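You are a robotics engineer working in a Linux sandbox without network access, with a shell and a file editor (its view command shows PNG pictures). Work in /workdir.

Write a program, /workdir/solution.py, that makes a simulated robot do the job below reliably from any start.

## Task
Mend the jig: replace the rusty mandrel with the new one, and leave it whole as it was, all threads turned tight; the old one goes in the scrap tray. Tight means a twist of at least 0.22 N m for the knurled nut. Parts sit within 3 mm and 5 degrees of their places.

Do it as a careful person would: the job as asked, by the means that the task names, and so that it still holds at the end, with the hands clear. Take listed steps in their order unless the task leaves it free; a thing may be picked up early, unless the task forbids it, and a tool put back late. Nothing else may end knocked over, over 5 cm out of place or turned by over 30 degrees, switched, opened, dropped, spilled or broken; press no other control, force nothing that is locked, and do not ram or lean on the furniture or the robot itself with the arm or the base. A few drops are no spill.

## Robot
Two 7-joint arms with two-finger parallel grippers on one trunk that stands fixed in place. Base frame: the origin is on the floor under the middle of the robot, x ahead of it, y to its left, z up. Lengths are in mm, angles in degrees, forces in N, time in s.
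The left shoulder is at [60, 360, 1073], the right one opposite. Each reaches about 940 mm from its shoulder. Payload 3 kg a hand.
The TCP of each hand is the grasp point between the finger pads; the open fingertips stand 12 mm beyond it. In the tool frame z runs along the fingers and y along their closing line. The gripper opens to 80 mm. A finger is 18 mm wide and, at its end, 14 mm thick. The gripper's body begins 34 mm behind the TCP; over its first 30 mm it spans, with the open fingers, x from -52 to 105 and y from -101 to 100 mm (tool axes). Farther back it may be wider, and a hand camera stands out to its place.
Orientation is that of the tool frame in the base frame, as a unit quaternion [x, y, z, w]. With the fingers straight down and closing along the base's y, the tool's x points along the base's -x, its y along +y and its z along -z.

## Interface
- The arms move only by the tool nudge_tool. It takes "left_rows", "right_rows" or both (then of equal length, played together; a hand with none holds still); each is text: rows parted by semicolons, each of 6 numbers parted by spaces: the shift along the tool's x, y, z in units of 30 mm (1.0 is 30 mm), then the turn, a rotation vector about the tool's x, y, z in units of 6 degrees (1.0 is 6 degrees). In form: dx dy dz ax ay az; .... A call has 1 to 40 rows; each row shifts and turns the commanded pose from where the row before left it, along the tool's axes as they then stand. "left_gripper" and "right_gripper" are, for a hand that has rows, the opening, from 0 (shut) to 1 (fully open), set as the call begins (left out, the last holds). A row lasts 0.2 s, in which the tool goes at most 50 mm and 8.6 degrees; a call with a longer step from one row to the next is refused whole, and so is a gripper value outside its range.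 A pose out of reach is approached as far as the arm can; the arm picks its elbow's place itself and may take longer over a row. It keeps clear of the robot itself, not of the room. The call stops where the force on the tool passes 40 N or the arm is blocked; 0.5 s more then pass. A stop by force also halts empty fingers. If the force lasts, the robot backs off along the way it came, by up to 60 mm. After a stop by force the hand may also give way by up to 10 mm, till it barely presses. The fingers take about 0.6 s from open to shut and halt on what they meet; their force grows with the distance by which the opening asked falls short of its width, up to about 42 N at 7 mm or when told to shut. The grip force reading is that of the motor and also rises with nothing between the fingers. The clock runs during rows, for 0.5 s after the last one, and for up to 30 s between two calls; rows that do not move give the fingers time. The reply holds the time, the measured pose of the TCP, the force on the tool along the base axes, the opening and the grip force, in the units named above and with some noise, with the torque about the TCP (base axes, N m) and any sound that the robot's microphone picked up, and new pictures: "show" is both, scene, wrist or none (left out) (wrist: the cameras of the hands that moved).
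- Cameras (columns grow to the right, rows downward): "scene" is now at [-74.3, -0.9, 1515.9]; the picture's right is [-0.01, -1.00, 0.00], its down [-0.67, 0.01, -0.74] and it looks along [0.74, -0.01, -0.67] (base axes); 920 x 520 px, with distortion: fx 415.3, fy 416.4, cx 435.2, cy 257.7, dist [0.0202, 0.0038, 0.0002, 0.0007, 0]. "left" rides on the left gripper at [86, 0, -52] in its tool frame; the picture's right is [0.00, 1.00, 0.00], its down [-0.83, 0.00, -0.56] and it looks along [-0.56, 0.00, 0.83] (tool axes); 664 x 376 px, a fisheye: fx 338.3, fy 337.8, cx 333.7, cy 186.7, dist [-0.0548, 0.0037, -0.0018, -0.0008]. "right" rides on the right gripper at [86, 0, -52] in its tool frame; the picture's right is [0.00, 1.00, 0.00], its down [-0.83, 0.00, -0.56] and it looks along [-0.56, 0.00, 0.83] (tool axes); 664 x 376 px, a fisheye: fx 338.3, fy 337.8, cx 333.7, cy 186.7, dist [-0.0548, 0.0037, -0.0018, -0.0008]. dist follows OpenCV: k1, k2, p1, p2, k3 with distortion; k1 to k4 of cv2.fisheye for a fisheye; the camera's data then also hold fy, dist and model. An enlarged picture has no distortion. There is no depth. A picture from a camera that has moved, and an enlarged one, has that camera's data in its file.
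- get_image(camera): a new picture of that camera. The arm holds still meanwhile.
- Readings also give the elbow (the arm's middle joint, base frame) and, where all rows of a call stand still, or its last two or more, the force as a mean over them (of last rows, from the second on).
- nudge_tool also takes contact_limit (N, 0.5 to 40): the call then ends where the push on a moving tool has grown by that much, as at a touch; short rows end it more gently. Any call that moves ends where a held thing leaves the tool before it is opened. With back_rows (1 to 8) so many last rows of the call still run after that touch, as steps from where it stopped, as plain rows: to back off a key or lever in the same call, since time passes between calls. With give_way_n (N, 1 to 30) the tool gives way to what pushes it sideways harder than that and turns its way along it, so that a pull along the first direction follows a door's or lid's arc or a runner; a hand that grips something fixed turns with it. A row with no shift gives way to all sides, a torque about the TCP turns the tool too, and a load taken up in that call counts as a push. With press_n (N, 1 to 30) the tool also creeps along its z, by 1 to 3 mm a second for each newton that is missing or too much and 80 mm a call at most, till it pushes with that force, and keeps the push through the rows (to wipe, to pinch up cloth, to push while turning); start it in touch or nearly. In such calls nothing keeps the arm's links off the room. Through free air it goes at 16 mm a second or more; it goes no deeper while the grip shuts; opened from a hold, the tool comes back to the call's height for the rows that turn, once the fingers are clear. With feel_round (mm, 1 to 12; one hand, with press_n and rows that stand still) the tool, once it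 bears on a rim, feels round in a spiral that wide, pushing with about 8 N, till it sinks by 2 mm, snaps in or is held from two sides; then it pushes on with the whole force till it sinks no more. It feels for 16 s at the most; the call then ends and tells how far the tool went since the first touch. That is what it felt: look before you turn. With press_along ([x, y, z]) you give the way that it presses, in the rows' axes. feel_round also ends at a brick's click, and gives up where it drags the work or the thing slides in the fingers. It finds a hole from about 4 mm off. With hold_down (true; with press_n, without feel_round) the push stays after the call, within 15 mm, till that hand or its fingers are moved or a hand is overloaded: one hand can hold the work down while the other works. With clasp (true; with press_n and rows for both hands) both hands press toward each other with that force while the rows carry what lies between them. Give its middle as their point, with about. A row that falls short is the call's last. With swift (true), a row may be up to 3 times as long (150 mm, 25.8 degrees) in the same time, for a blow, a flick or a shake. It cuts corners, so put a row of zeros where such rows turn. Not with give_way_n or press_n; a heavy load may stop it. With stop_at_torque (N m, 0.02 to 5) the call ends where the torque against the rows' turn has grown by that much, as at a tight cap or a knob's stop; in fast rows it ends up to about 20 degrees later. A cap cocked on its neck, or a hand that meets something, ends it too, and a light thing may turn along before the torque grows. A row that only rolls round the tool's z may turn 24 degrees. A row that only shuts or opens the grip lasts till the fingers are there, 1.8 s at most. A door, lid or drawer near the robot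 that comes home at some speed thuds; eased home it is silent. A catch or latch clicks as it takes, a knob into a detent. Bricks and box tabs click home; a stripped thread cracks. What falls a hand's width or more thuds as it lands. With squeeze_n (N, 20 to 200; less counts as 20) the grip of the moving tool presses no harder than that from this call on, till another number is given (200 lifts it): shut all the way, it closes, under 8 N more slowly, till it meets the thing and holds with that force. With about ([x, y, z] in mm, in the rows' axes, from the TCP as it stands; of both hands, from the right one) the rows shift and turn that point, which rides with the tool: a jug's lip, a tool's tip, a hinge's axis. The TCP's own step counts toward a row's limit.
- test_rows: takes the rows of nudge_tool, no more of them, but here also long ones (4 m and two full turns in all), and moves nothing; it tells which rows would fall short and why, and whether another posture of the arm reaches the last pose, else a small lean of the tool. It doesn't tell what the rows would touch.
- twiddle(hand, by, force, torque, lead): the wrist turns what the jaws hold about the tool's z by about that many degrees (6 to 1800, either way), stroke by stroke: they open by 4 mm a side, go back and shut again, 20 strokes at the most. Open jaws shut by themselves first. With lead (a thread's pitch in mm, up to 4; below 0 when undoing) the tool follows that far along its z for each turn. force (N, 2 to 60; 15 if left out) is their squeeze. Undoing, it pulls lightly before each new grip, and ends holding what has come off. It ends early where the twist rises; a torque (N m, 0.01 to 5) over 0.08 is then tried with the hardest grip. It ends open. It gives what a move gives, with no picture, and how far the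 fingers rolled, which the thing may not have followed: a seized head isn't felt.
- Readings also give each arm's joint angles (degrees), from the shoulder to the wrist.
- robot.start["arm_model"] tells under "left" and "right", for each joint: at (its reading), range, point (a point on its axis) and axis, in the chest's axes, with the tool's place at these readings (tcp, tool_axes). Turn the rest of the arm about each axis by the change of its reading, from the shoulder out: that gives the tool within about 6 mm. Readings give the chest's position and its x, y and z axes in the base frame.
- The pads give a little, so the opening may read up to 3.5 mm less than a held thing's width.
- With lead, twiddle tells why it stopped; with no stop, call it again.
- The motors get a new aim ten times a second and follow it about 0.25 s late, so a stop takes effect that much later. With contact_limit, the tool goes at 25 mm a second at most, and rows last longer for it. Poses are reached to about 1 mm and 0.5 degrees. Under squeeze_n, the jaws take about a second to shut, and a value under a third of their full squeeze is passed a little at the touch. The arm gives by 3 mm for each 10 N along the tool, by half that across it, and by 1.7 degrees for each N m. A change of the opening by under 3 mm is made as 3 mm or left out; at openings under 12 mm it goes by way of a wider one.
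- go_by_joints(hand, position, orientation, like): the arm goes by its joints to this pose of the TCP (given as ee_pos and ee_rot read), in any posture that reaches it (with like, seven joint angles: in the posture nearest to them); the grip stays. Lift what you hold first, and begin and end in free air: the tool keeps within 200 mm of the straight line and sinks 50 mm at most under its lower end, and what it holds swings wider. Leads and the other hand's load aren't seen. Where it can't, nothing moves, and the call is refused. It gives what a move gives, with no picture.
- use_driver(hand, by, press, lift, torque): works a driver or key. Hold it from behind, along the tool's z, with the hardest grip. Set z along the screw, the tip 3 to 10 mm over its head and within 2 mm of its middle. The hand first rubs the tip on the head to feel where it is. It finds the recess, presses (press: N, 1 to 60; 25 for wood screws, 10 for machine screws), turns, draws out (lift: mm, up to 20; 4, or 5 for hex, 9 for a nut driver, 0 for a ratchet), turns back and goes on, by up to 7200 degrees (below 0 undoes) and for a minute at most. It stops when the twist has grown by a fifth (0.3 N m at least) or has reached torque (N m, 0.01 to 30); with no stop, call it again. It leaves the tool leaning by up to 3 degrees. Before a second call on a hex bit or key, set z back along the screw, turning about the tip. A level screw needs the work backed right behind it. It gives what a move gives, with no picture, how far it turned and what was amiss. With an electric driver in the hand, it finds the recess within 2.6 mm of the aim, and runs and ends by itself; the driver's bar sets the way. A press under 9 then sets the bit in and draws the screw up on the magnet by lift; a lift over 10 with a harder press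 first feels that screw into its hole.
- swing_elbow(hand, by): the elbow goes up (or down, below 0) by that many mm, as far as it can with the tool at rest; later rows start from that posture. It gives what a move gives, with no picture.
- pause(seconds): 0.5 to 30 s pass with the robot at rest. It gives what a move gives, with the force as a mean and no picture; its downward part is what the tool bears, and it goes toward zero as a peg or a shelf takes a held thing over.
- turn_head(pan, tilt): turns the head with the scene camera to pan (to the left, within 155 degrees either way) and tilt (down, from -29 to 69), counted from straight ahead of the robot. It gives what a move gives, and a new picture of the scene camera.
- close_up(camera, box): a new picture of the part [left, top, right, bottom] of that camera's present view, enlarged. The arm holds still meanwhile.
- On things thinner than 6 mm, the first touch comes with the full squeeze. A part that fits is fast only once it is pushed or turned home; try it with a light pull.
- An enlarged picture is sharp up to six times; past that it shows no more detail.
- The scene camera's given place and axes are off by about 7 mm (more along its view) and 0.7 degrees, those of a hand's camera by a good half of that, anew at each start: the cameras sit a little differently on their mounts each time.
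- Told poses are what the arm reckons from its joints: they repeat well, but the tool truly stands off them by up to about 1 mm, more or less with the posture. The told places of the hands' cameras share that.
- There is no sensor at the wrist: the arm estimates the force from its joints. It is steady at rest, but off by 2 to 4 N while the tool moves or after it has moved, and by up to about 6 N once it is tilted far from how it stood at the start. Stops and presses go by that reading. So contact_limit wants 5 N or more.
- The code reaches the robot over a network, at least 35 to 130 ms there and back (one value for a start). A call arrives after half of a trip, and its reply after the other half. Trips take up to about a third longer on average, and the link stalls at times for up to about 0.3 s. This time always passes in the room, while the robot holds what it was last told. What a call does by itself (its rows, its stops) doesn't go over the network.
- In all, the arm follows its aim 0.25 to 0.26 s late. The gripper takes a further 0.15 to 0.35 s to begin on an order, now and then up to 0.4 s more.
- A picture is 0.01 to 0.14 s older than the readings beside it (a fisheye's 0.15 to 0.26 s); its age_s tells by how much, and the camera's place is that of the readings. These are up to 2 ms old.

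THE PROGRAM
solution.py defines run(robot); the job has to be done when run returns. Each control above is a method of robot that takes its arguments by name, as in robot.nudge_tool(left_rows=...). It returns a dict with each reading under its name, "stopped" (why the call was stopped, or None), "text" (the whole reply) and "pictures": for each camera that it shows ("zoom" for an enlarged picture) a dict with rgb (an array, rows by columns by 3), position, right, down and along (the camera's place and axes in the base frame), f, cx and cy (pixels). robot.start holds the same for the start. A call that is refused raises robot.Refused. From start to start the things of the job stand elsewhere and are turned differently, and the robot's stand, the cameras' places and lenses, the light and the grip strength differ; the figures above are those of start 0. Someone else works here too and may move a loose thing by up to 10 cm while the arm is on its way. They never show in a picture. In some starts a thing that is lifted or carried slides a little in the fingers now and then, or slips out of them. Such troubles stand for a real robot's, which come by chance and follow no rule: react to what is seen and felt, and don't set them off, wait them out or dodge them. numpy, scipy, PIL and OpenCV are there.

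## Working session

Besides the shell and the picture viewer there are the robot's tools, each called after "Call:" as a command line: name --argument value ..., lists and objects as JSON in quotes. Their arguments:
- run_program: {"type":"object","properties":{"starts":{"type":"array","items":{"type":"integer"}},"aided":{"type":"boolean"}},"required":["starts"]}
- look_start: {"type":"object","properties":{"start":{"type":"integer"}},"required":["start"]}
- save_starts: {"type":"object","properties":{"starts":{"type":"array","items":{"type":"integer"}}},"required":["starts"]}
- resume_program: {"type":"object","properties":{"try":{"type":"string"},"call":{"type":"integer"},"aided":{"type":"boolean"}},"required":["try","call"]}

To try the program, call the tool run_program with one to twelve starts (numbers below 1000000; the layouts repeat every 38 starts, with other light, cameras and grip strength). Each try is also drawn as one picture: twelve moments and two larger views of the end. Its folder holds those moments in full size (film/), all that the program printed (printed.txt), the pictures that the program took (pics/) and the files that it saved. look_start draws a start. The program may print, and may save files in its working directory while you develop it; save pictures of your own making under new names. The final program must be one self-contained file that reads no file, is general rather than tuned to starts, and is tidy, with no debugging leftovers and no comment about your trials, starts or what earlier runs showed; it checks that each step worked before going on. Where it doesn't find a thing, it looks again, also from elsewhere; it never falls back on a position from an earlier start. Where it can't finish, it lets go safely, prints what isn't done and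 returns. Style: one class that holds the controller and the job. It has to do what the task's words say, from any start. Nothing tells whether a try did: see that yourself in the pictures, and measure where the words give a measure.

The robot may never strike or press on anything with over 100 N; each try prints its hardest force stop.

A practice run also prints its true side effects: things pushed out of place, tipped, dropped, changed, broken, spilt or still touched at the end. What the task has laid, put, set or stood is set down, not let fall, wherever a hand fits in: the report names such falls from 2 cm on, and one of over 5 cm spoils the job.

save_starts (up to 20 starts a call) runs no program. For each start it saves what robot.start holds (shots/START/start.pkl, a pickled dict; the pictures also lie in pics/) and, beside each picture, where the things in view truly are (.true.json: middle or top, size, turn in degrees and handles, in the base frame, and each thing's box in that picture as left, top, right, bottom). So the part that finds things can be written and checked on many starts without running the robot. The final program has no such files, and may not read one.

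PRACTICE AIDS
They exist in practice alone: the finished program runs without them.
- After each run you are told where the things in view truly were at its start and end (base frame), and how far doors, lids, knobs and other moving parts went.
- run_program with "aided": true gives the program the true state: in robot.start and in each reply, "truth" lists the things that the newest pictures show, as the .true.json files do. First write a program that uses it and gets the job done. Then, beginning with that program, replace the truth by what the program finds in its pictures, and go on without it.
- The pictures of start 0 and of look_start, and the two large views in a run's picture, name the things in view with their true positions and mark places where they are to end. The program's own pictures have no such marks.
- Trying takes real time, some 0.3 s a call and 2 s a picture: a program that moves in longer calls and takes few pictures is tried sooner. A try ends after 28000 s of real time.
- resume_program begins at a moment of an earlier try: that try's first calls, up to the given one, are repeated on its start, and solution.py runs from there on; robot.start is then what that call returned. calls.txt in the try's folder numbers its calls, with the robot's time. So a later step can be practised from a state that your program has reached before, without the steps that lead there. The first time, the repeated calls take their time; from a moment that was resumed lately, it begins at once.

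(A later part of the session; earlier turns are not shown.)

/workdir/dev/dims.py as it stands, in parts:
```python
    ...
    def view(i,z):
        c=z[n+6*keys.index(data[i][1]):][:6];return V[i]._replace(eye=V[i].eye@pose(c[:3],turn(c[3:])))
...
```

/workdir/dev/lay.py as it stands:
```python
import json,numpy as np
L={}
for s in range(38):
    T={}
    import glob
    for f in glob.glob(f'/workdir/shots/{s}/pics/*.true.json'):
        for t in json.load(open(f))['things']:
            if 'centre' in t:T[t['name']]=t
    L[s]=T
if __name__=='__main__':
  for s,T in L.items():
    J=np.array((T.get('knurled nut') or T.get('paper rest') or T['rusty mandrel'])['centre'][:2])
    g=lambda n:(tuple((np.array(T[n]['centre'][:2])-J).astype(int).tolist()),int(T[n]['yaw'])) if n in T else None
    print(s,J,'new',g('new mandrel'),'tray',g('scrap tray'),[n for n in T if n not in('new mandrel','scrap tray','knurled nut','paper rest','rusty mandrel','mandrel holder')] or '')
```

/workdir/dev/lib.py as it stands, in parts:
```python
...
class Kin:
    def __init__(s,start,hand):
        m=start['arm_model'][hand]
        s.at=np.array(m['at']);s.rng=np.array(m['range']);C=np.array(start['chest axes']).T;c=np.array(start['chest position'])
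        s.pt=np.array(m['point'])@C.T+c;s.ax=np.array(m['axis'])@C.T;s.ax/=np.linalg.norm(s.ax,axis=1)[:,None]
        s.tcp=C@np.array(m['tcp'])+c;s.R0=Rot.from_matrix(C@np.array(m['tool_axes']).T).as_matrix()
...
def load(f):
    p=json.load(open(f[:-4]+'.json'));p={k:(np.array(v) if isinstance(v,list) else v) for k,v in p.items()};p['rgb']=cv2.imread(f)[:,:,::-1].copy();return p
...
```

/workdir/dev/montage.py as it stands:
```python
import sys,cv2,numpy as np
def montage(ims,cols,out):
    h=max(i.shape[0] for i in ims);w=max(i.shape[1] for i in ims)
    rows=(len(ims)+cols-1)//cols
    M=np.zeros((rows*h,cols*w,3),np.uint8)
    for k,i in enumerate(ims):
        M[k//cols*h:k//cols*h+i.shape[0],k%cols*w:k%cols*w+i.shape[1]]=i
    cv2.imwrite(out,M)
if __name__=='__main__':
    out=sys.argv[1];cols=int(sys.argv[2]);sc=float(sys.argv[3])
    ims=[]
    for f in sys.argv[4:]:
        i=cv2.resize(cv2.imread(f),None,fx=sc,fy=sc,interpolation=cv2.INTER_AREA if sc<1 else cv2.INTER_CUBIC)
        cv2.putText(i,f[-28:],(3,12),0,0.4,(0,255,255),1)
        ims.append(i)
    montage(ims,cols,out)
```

```bash
cd /workdir && cat > src/a_geometry.py <<'EOF'
"""Mends the rolling jig: the rusty mandrel goes in the scrap tray, the new one in its place.

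Things are found by fitting their outlines to the pictures. Grips, free places on the bench and
ways are chosen with models of the arms and hands. Lengths are in mm and angles in degrees; a
pose is a 4 x 4 matrix in the base frame.
"""
import itertools
from collections import namedtuple

import cv2
import numpy as np
from scipy.spatial import ConvexHull, cKDTree
from scipy.spatial.transform import Rotation

# ---------------------------------------------------------------------------------- geometry

X, Y, Z = np.eye(3)


def unit(vector):
    return np.asarray(vector, float) / np.linalg.norm(vector)


def turn(vector):
    """The rotation matrix of a rotation vector."""
    return cv2.Rodrigues(np.radians(np.asarray(vector, float)))[0]


def turn_vector(rotation):
    return Rotation.from_matrix(rotation).as_rotvec(degrees=True)


def pose(position=(0, 0, 0), rotation=np.eye(3)):
    result = np.eye(4)
    result[:3, :3], result[:3, 3] = rotation, position
    return result


def turned(vector):
    return pose(rotation=turn(vector))


def apply(place, points):
    return np.asarray(points, float) @ place[:3, :3].T + place[:3, 3]


def shifted(place, shift, by=(0, 0, 0)):
    """The pose, shifted and turned about its own origin, both along the base axes."""
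    return pose(place[:3, 3] + shift, turn(by) @ place[:3, :3])


def offset(start, end):
    """The shift and the turn that lead from one pose to another."""
    return end[:3, 3] - start[:3, 3], turn_vector(end[:3, :3] @ start[:3, :3].T)


def apart(start, end):
    """The distance and the angle between two poses."""
    return np.linalg.norm(offset(start, end), axis=1)


def nearest(places, place):
    return min(places, key=lambda other: apart(place, other)[1])


def heading(azimuth):
    return turn(azimuth * Z) @ X


def level(place):
    """The pose without its tilt."""
    return pose(place[:3, 3], turn(np.degrees(np.arctan2(place[1, 0], place[0, 0])) * Z))


def pointing(azimuth, dip):
    """Tool axes with the fingers dipped along a heading and the camera on top or ahead."""
    return turn(azimuth * Z) @ turn(dip * Y) @ np.column_stack([Z, -Y, X])


def line(start, end, mm, degrees=8.0):
    """Poses that lead evenly from one pose to another, without the first."""
    shift, by = offset(start, end)
    count = int(np.ceil(max(np.linalg.norm(shift) / mm, np.linalg.norm(by) / degrees, 1)))
    return [shifted(start, shift * k / count, by * k / count) for k in range(1, count + 1)]


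def through(corners, mm, degrees=8.0):
    return [place for a, b in zip(corners, corners[1:]) for place in line(a, b, mm, degrees)]


def rows_of(way):
    """The text of the rows that lead from the first pose through the others."""
    steps = [np.linalg.inv(a) @ b for a, b in zip(way, way[1:])]
    rows = [np.r_[step[:3, 3] / 30, turn_vector(step[:3, :3]) / 6] for step in steps]
    return ";".join(" ".join(f"{value:.5f}" for value in row) for row in rows)


def doubt_of(mm, height, tilt, yaw):
    """The covariance of a shift and a turn."""
    return np.diag(np.square([mm, mm, height, tilt, tilt, yaw]))


# ------------------------------------------------------------------------------------ shapes

# A shape is a list of convex pieces. A hue weighs log RGB so that the piece stands out;
# steel has none, and any edge counts for it.
Piece = namedtuple("Piece", "points planes hue")
GREEN, RED, RUST = (-1.6, 1.6, 0), (1, -1, 0), (1.6, -1.6, 0)
WOOD, BRASS, STEEL = (1.2, 0, -1.2), (0.4, 0.4, -0.8), (0, 0, 0)
BLACK, WHITE = (-0.4, -0.4, -0.4), (0.4, 0.4, 0.4)


def piece(hue, points):
    points = np.unique(np.round(points, 4), axis=0)
    return Piece(points, np.unique(ConvexHull(points).equations.round(5), axis=0), hue)


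def box(hue, x, y, z):
    return piece(hue, list(itertools.product(x, y, z)))


def lathe(hue, *profile, y=0.0):
    """A round piece about z, from pairs of height and radius."""
    ring = np.array([heading(azimuth) for azimuth in range(0, 360, 12)])
    return piece(hue, np.vstack([ring * radius + (0, y, z) for z, radius in profile]))


def slab(hue, length, width, corner, *profile):
    """A block with round corners, from pairs of height and how far its side stands back there."""
    points = []
    for quarter, signs in enumerate([(1, 1, 0), (-1, 1, 0), (-1, -1, 0), (1, -1, 0)]):
        centre = np.multiply(signs, (length / 2 - corner, width / 2 - corner, 0))
        points += [centre + (corner - back) * heading(90 * quarter + azimuth) + z * Z
                   for azimuth in (0, 30, 60, 90) for z, back in profile]
    return piece(hue, points)


def placed(shape, place):
    """The pieces of a shape, moved to a pose."""
    back = np.linalg.inv(place)
    return [Piece(apply(place, part.points), part.planes @ back, part.hue) for part in shape]


def skin(shape):
    """Points all over a shape's surface, at most 6 mm apart."""
    points = []
    for part in shape:
        limits = zip(part.points.min(axis=0), part.points.max(axis=0))
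        ticks = [np.linspace(a, b, 2 * int(np.ceil((b - a) / 12)) + 1) for a, b in limits]
        grid = np.stack(np.meshgrid(*ticks), -1).reshape(-1, 3)
        depth = (grid @ part.planes[:, :3].T + part.planes[:, 3]).max(axis=1)
        points += [grid[(depth < 0.5) & (depth > -4)], part.points[::3]]
    return np.vstack(points)


def mandrel(hue):
    taper = zip(np.linspace(-43.7, 63.2, 7), np.linspace(6.8, 1.8, 7))
    return [lathe(hue, *taper, (66, 1.1)), lathe(hue, (-48, 9), (-43.7, 9)),
            lathe(hue, (-66, 5), (-48, 5))]


def pad_marks(width):
    """The dark pads and their white shells, in the tool frame."""
    return [box(hue, x, side * (width / 2 + np.array(y)), (-6.3, 9.6)) for side in (1, -1)
            for hue, x, y in [(BLACK, (-7, 9.3), (-0.2, 9.5)), (WHITE, (8.3, 9.3), (9.5, 14.5))]]


def finger_cover(width, thickness):
    """What the fingers hide, with the pads counted up to that thickness."""
    arm = [(7, -6), (17, -6), (14, -34), (31, -34)]
    return [part for side in (1, -1) for part in (
        box(BLACK, (-12, 11), side * (width / 2 + np.array([-1.5, thickness])), (-6, 11)),
        piece(WHITE, [(x, side * (width / 2 + y), z) for x in (-12, 11) for y, z in arm]))]


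# The jig, the holder and the tray have their origins on the bench, the parts in their middles.
# The jig's x points away from the robot and its y along the row of posts.
SHAPES = {
    "jig": [slab(GREEN, 84.3, 150, 3.7, (0, 3.6), (1, 1), (3.6, 0), (16.4, 0), (19, 1), (20, 3.6)),
            lathe(STEEL, (20, 14), (29.5, 14)), lathe(STEEL, (29.5, 9.9), (42.2, 9.9)),
            *[lathe(STEEL, (20, 6.5), (56, 6.5), y=y) for y in (-54, 54)],
            *[lathe(STEEL, (56, 3.45), (71, 3.45), (72, 2.45), y=y) for y in (-54, 54)]],
    "holder": [box(WOOD, (-60, 60), (-35, 35), (0, 30))],
    "tray": [slab(RED, 190.3, 100.3, 8.2, (0, 2), (28, 0))],
    "rest": [box(BLACK, (-20, 20), (-64, 64), (-6, 6))],
    "nut": [lathe(BRASS, (-8, 17.7), (8, 17.7))],
    "old": mandrel(RUST),
    "new": mandrel(STEEL),
}
SKINS = {name: skin(shape) for name, shape in SHAPES.items()}
SKINS["tray"] = SKINS["tray"][(np.abs(SKINS["tray"]) > (88, 44, 99)).any(axis=1)
                              | (SKINS["tray"][:, 2] < 1)]
NAMES = {"jig": "jig", "holder": "mandrel holder", "tray": "scrap tray", "rest": "paper rest",
         "nut": "knurled nut", "old": "rusty mandrel", "new": "new mandrel"}
BENCH_HEIGHT = 720
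HOLDER_SEATS = [pose((x, 0, 78)) for x in (-30, 30)]
TRAY_FLOOR = 4
THREAD_LENGTH = 6

LYING = pose(6 * Z, turn(93.85 * Y))
STANCES = {"jig": [pose()], "holder": [pose()], "tray": [pose()], "rest": [pose(6 * Z)],
           "nut": [pose(8 * Z), pose(17.7 * Z, turn(90 * Y))],
           "old": [LYING, pose(66 * Z)], "new": [LYING, pose(66 * Z)]}


def grip_at(point, azimuth, dip):
    """The tool's pose with the middle of the pads at a point."""
    return pose(point, pointing(azimuth, dip)) @ pose(-3 * Z)


# seat: the height of the part's middle in the jig. widths: what the fingers read on it.
# grips: poses of the tool in the part's frame, the best first.
Part = namedtuple("Part", "seat opening widths grips")
MANDREL = Part(90, 30, (2.5, 15), [grip_at((0, 0, 8), 0, 20), grip_at((0, 0, -18), 0, 6),
                                   grip_at((0, 0, 8), 0, 0),
                                   grip_at((0, 0, -18), 0, -4) @ turned(180 * Z)])
PARTS = {
    "rest": Part(62, 60, (35, 43), [grip_at((0, 47, 6.7), 90, 112), grip_at((0, 0, 5), 90, 90),
                                    grip_at((0, 45, 5), 90, 90)]),
    "nut": Part(44, 46, (30, 38), [grip_at((-2, 0, 3), 0, 20), grip_at((-1, 0, 7), 0, 46)]),
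    "old": MANDREL,
    "new": MANDREL,
}


def alike(name, place):
    """The poses in which a thing looks the same. A round part that lies has its x downward."""
    if name not in ("nut", "old", "new"):
        turns = (0 * Z, 180 * Z, 180 * Y, 180 * X)[:4 if name == "rest" else 2]
        return [place @ turned(by) for by in turns]
    axis = place[:3, 2]
    across = unit(np.cross(axis, X if abs(axis[2]) > 0.8 else -Z))
    frame = pose(place[:3, 3], np.column_stack([np.cross(across, axis), across, axis]))
    return [frame @ turned(roll * Z) for roll in range(0, 360, 5)]
EOF
cat > src/b_vision.py <<'EOF'


# ------------------------------------------------------------------------------------ vision

# A picture without distortion: log RGB, the camera's pose, its focal length and its centre.
View = namedtuple("View", "image eye focal centre")
Match = namedtuple("Match", "place weights spread quality")


def eye_of(picture):
    axes = np.column_stack([picture["right"], picture["down"], picture["along"]])
    return pose(picture["position"], Rotation.from_matrix(axes).as_matrix())


def project(view, points):
    """The pixels and the depths of points."""
    local = (np.asarray(points, float) - view.eye[:3, 3]) @ view.eye[:3, :3]
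    return view.focal * local[..., :2] / np.maximum(local[..., 2:], 1) + view.centre, local[..., 2]


def framed(view, pixels, margin):
    return ((pixels > margin) & (pixels < np.subtract(view.image.shape[1::-1], margin))).all(-1)


def hidden(eye, points, pieces):
    """Which points lie in or behind one of the pieces."""
    result = np.zeros(len(points), bool)
    for blocker in pieces:
        start = blocker.planes[:, :3] @ eye + blocker.planes[:, 3] + 0.15
        rate = (points - eye) @ blocker.planes[:, :3].T
        cross = -start / np.where(np.abs(rate) < 1e-9, 1e-9, rate)
        enter = np.where(rate < 0, cross, 0).max(axis=1)
        result |= enter < np.minimum(np.where(rate >= 0, cross, 1).min(axis=1), 1)
    return result


def outline(view, pieces, blockers, count=260):
    """Visible points on the outlines of the pieces, with outward normals and hues."""
    points, normals, hues = [np.zeros((0, 3))], [np.zeros((0, 2))], [np.zeros((0, 3))]
    for part in pieces:
        corners = part.points[project(view, part.points)[1] > 15]
        if len(corners) < 4:
            continue
        pixels = project(view, corners)[0]
        order = cv2.convexHull(pixels.astype(np.float32), returnPoints=False).ravel()
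        after = np.roll(order, -1)
        sides = pixels[after] - pixels[order]
        lengths = np.linalg.norm(sides, axis=1) + 1e-9
        ends = np.cumsum(lengths)
        marks = np.arange(0.5, ends[-1], 1.5)
        side = np.searchsorted(ends, marks)
        share = ((ends[side] - marks) / lengths[side])[:, None]
        points.append(share * corners[order[side]] + (1 - share) * corners[after[side]])
        normals.append(sides[side, ::-1] * (1, -1) / lengths[side, None])
        hues.append(np.tile(part.hue, (len(side), 1)))
    points, normals, hues = np.vstack(points), np.vstack(normals), np.vstack(hues)
    keep = np.flatnonzero(framed(view, project(view, points)[0], 6))
    keep = keep[::max(1, len(keep) // count)]
    keep = keep[~hidden(view.eye[:3, 3], points[keep], [*pieces, *blockers])]
    return points[keep], normals[keep], hues[keep]


def sample(image, pixels):
    pixels = pixels.astype(np.float32)
    return cv2.remap(image, pixels[..., 0], pixels[..., 1], cv2.INTER_LINEAR,
                     borderMode=cv2.BORDER_REPLICATE)


def contrast(image, pixels, normals, hues, gap):
    """How well the step across each pixel suits an outline of that hue."""
    step = sample(image, pixels - gap * normals) - sample(image, pixels + gap * normals)
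    return np.where(np.any(hues, axis=-1), (step * hues).sum(axis=-1), np.abs(step).max(axis=-1))


def motion(view, points, origin):
    """How the points' pixels move with a shift and a turn about the origin: n x 2 x 6."""
    pixels = project(view, points)[0]
    moves = [*np.eye(3), *[np.radians(np.cross(axis, points - origin)) for axis in np.eye(3)]]
    return np.stack([project(view, points + 0.01 * move)[0] - pixels for move in moves], -1) / 0.01


def match(view, shape, guess, errors, blockers=()):
    """Fits a shape's outline to a picture.

    The columns of errors are the ways in which the guess may be off (a shift and a turn, one
    standard deviation each). The result tells how much of each was needed, what doubt remains
    about these weights, and the share of the outline that lies on an edge.
    """
    random, sharp = np.random.default_rng(0), cv2.GaussianBlur(view.image, (0, 0), 0.8)
    failed = Match(guess, np.zeros(6), np.eye(6), 0.0)

    def place_at(weights):
        return shifted(guess, *np.split(errors @ weights, 2))

    def edges_at(weights):
        place = place_at(weights)
        points, normals, hues = outline(view, placed(shape, place), blockers)
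        return *project(view, points), normals, hues, motion(view, points, place[:3, 3]) @ errors

    def attempt(spreads):
        weights = np.zeros(6)
        for spread in spreads:
            pixels, _, normals, hues, slope = edges_at(weights)
            if len(pixels) < 25:
                return failed
            tries = random.normal(0, spread, (1200, 6)) * (np.arange(1200) > 0)[:, None]
            moves = np.einsum("nij,tj->tni", slope, tries)
            blur = float(np.clip(moves.std() / 9, 0.8, 6))
            steps = contrast(cv2.GaussianBlur(view.image, (0, 0), blur), pixels + moves,
                             normals, hues, 1.2 * blur)
            oddness = 0.002 * ((weights + tries) ** 2).sum(axis=1)
            weights = weights + tries[(np.tanh(steps / 0.25).mean(axis=1) - oddness).argmax()]
        for reach in (7, 5, 3, 3):
            pixels, depths, normals, hues, slope = edges_at(weights)
            if len(pixels) < 25:
                return failed
            shifts = np.arange(-reach - 1, reach + 1.1, 0.25)[:, None]
            steps = contrast(sharp, pixels + shifts[..., None] * normals, normals, hues, 1.2)
            best = (steps * np.exp(-0.5 * (shifts / (1.5 * reach)) ** 2)).argmax(axis=0)
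            misses, strengths = shifts[best, 0], steps[best, np.arange(len(best))]
            noise = np.hypot(0.35, 0.2 * view.focal / depths)
            clear = strengths > np.where(hues.any(axis=1), 0.1, 0.04)
            rows, change = np.einsum("ni,nij->nj", normals, slope), np.zeros(6)
            for _ in range(4):
                left = (misses - rows @ change) / noise
                trust = clear * np.tanh(strengths / 0.2) / (1 + (left / 1.5) ** 2) / noise ** 2
                trust *= min(1, 50 / len(pixels))
                remaining = np.linalg.inv(rows.T @ (trust[:, None] * rows) + np.eye(6))
                change = remaining @ (rows.T @ (trust * misses) - weights)
            weights = weights + change
        return Match(place_at(weights), weights, remaining, np.mean(clear & (np.abs(left) < 2.5)))

    result = failed
    for spreads in [(1.2, 0.5, 0.2, 0.1), (0.4, 0.15), (2, 1, 0.5, 0.2, 0.1), (2, 1, 0.4, 0.15)]:
        result = max(result, attempt(spreads), key=lambda found: found.quality)
        if result.quality > 0.85:
            break
    return result


CELL = 2.0


def overhead(view, centre, half):
    """The picture, redrawn on a square of the level plane about a centre, and what it covers."""
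    eye = pose(view.eye[:3, 3], np.column_stack([X, -Y, -Z]))
    corner = centre + (-half, half, 0)
    top = View(None, eye, (eye[2, 3] - centre[2]) / CELL, np.zeros(2))
    ticks = np.arange(0, 2 * half, CELL)
    grid = corner + ticks[None, :, None] * X - ticks[:, None, None] * Y
    pixels = project(view, grid)[0]
    image = sample(cv2.GaussianBlur(view.image, (0, 0), 1), pixels)
    return top._replace(image=image, centre=-project(top, corner)[0]), grid, framed(view, pixels, 4)


def search(view, shape, stances, centre, half):
    """The likeliest poses of a shape that stands anywhere on a square of a level plane."""
    top, grid, covered = overhead(view, centre, half + 200)
    shape = [part for part in shape if part.hue == shape[0].hue]
    cells = project(top, grid)[0]
    edges = [np.tanh(contrast(top.image, cells, heading(azimuth)[:2], shape[0].hue, 1.2) / 0.25)
             .astype(np.float32) * covered for azimuth in range(0, 360, 20)]
    found = []
    for stance in stances:
        tall = np.ptp(np.vstack([part.points for part in placed(shape, stance)])[:, 2])
        reach = int(np.clip(4 * top.focal / tall, 8, 45))
        ticks = np.arange(-half, half, 2 * reach * CELL) + reach * CELL
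        for x, y in itertools.product(ticks, ticks):
            place = shifted(stance, centre + (x, y, 0))
            if not framed(view, project(view, place[:3, 3])[0], -100):
                continue
            points, normals, _ = outline(top, placed(shape, place), [], 50)
            pixels = project(top, points)[0].round().astype(int)
            if len(pixels) < 10 or not framed(top, pixels, reach + 1).all():
                continue
            sides = np.round(np.degrees(np.arctan2(*normals.T[::-1])) / 20).astype(int)
            scores = sum(edges[side][v - reach:v + reach + 1, u - reach:u + reach + 1]
                         for (u, v), side in zip(pixels, sides)) / len(pixels)
            v, u = np.subtract(np.unravel_index(scores.argmax(), scores.shape), reach)
            scale = project(top, place[:3, 3])[1] / top.focal
            found.append((scores.max(), shifted(place, scale * np.array([u, -v, 0]))))
    best = []
    for _, place in sorted(found, key=lambda item: -item[0]):
        if len(best) < 6 and all(apart(place, other)[0] > 15 or place[:3, 2] @ other[:3, 2] < 0.8
                                 for other in best):
            best.append(place)
    return best


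Bench = namedtuple("Bench", "grid free walls")


def bench_map(view, centre, pieces):
    """The bare bench about a centre and under the pieces, and walls round all else on it."""
    top, grid, covered = overhead(view, centre, 700)
    known = np.zeros(covered.shape, np.uint8)
    for part in pieces:
        hull = cv2.convexHull(project(top, part.points)[0].round().astype(np.int32))
        cv2.fillConvexPoly(known, hull, 1)
    known = cv2.dilate(known, np.ones((11, 11))) > 0
    near = covered & ~known & (np.linalg.norm(grid - centre, axis=-1) < 200)
    tint = cv2.GaussianBlur(top.image, (0, 0), 1) - np.median(top.image[near], axis=0)
    shade = tint.mean(axis=-1)
    step = cv2.morphologyEx(shade, cv2.MORPH_GRADIENT, np.ones((3, 3)))
    bare = (np.ptp(tint, axis=-1) < 0.12) & (np.abs(shade) < 0.5) & (step < 0.07)
    bare = cv2.morphologyEx(((bare | known) & covered).astype(np.uint8), cv2.MORPH_OPEN,
                            np.ones((9, 9)))
    regions = cv2.connectedComponents(bare, connectivity=4)[1]
    free = regions == regions[len(regions) // 2, len(regions) // 2]
    spanned = cv2.fillConvexPoly(bare * 0, cv2.convexHull(cv2.findNonZero(np.uint8(free))), 1)
    foreign = cv2.erode(spanned, np.ones((25, 25))) & ~free
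    border = grid[(foreign & cv2.dilate(np.uint8(free), np.ones((3, 3)))) > 0][::4]
    return Bench(grid, free, np.vstack([border + z * Z for z in range(10, 260, 20)]))
EOF
cat > dev/vt.py <<'EOF'
import sys,glob,json,time,pickle;sys.path.insert(0,'/workdir/dev')
exec(''.join(open(f'/workdir/src/{n}.py').read() for n in('a_geometry','b_vision','c_arm')))
from lib import load
from lay import L
from montage import montage
np.set_printoptions(precision=2,suppress=True,linewidth=170)
def view_of(f):
    p=load(f) if isinstance(f,str) else f
    return View(np.log(p['rgb'].astype(np.float32)+15),eye_of(p),p['f'],np.array([p['cx'],p['cy']]))
def rgb(v): return np.clip(np.exp(v.image)-15,0,255).astype(np.uint8)[:,:,::-1].copy()
def draw(v,items,blockers=(),im=None):
    im=rgb(v) if im is None else im
    for shape,place in items:
        pts,n,h=outline(v,placed(shape,place),blockers,120)
        for u in project(v,pts)[0]: cv2.circle(im,tuple(int(round(x*16)) for x in u),12,(255,0,255),-1,cv2.LINE_AA,4)
    return im
def jigpos(s): return np.r_[(L[s].get('knurled nut') or L[s]['paper rest'])['centre'][:2],720]
EOF
cat > dev/s1.py <<'EOF'
exec(open('/workdir/dev/vt.py').read())
ims=[]
for f in sorted(glob.glob('runs/023_start*/calib.pkl')):
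    s=int(f.split('start')[1].split('/')[0]);log,st,Jp=pickle.load(open(f,'rb'));v=view_of(log[0][1]);items=[];t=time.time();out=[]
    for name in('jig','holder','tray'):
        c=search(v,SHAPES[name],[turned(a*Z) for a in range(-90,90,5)],np.array([760,0,720.]),540)
        ms=[match(v,SHAPES[name][:1],p,np.diag([5,5,8,.5,.5,3.])) for p in c];m=max(ms,key=lambda m:m.quality)
        out.append(f"{name} {m.place[:3,3].round()} {np.round([x.quality for x in ms],2)}");items.append((SHAPES[name],m.place))
    J=items[0][1];items+=[(SHAPES[n],J@pose(PARTS[n].seat*Z)) for n in('rest','nut','old')]
    ms=[match(v,SHAPES['new'],items[1][1]@h,np.diag([1.5,1.5,1.5,1,1,.1])) for h in HOLDER_SEATS];items.append((SHAPES['new'],max(ms,key=lambda m:m.quality).place))
    print(s,*out,np.round([m.quality for m in ms],2),round(time.time()-t,1))
    b=bench_map(v,J[:3,3],sum((placed(*i) for i in items),[]));im=draw(v,items)
    for u in project(v,b.grid[b.free&(np.indices(b.free.shape)%8==0).all(0)])[0]: cv2.circle(im,tuple(u.round().astype(int).tolist()),1,(0,255,0),-1)
    for u in project(v,b.walls[b.walls[:,2]<J[2,3]+15]-10*Z)[0]: cv2.circle(im,tuple(u.round().astype(int).tolist()),2,(0,0,255),-1)
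    ims.append(im);print(len(b.walls))
montage(ims,2,'dev/m.png');print({k:len(v) for k,v in SKINS.items()})
EOF
python dev/s1.py
```

```text
0 jig [801. -20. 718.] [0.51 0.43 0.48 0.27 0.29 0.28] holder [ 846. -176.  715.] [0.97 0.51 0.45 0.43 0.49 0.45] tray [810. 185. 720.] [1.   0.48 0.34 0.33 1.   0.31] [0.71 0.15] 10.4
7540
1 jig [751. -27. 724.] [0.52 0.32 0.42 0.49 0.28 0.3 ] holder [ 698. -229.  728.] [0.99 0.45 0.5  0.6  0.49 0.39] tray [760. 163. 728.] [0.98 0.65 0.33 0.3  0.99 0.65] [0.66 0.34] 9.4
9672
16 jig [746. -34. 714.] [0.44 0.43 0.31 0.31 0.3  0.39] holder [ 846. -270.  713.] [1.   0.51 0.41 0.45 0.45 0.48] tray [ 665. -168.  714.] [0.93 0.89 0.35 0.32 0.28 0.41] [0.8  0.13] 9.1
7774
23 jig [736. -79. 718.] [0.5  0.41 0.4  0.42 0.43 0.32] holder [ 641. -258.  718.] [0.97 0.49 0.55 0.39 0.44 0.47] tray [699.  74. 723.] [0.97 0.63 0.33 0.28 0.31 0.97] [0.54 0.2 ] 8.9
9815
4 jig [ 466. -227.  721.] [0.49 0.43 0.5  0.33 0.33 0.28] holder [ 851. -322.  709.] [0.99 0.61 0.56 0.49 0.47 0.42] tray [822.  92. 705.] [1.   0.61 0.99 0.32 0.32 0.28] [0.59 0.24] 9.6
1092
9 jig [786. -86. 726.] [0.5  0.5  0.46 0.41 0.43 0.47] holder [ 829. -225.  725.] [0.97 0.63 0.61 0.49 0.42 0.43] tray [816. 196. 724.] [1.   0.94 1.   0.3  0.33 0.29] [0.65 0.25] 9.3
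8346
{'jig': 1510, 'holder': 869, 'tray': 880, 'rest': 477, 'nut': 102, 'old': 304, 'new': 304}
```

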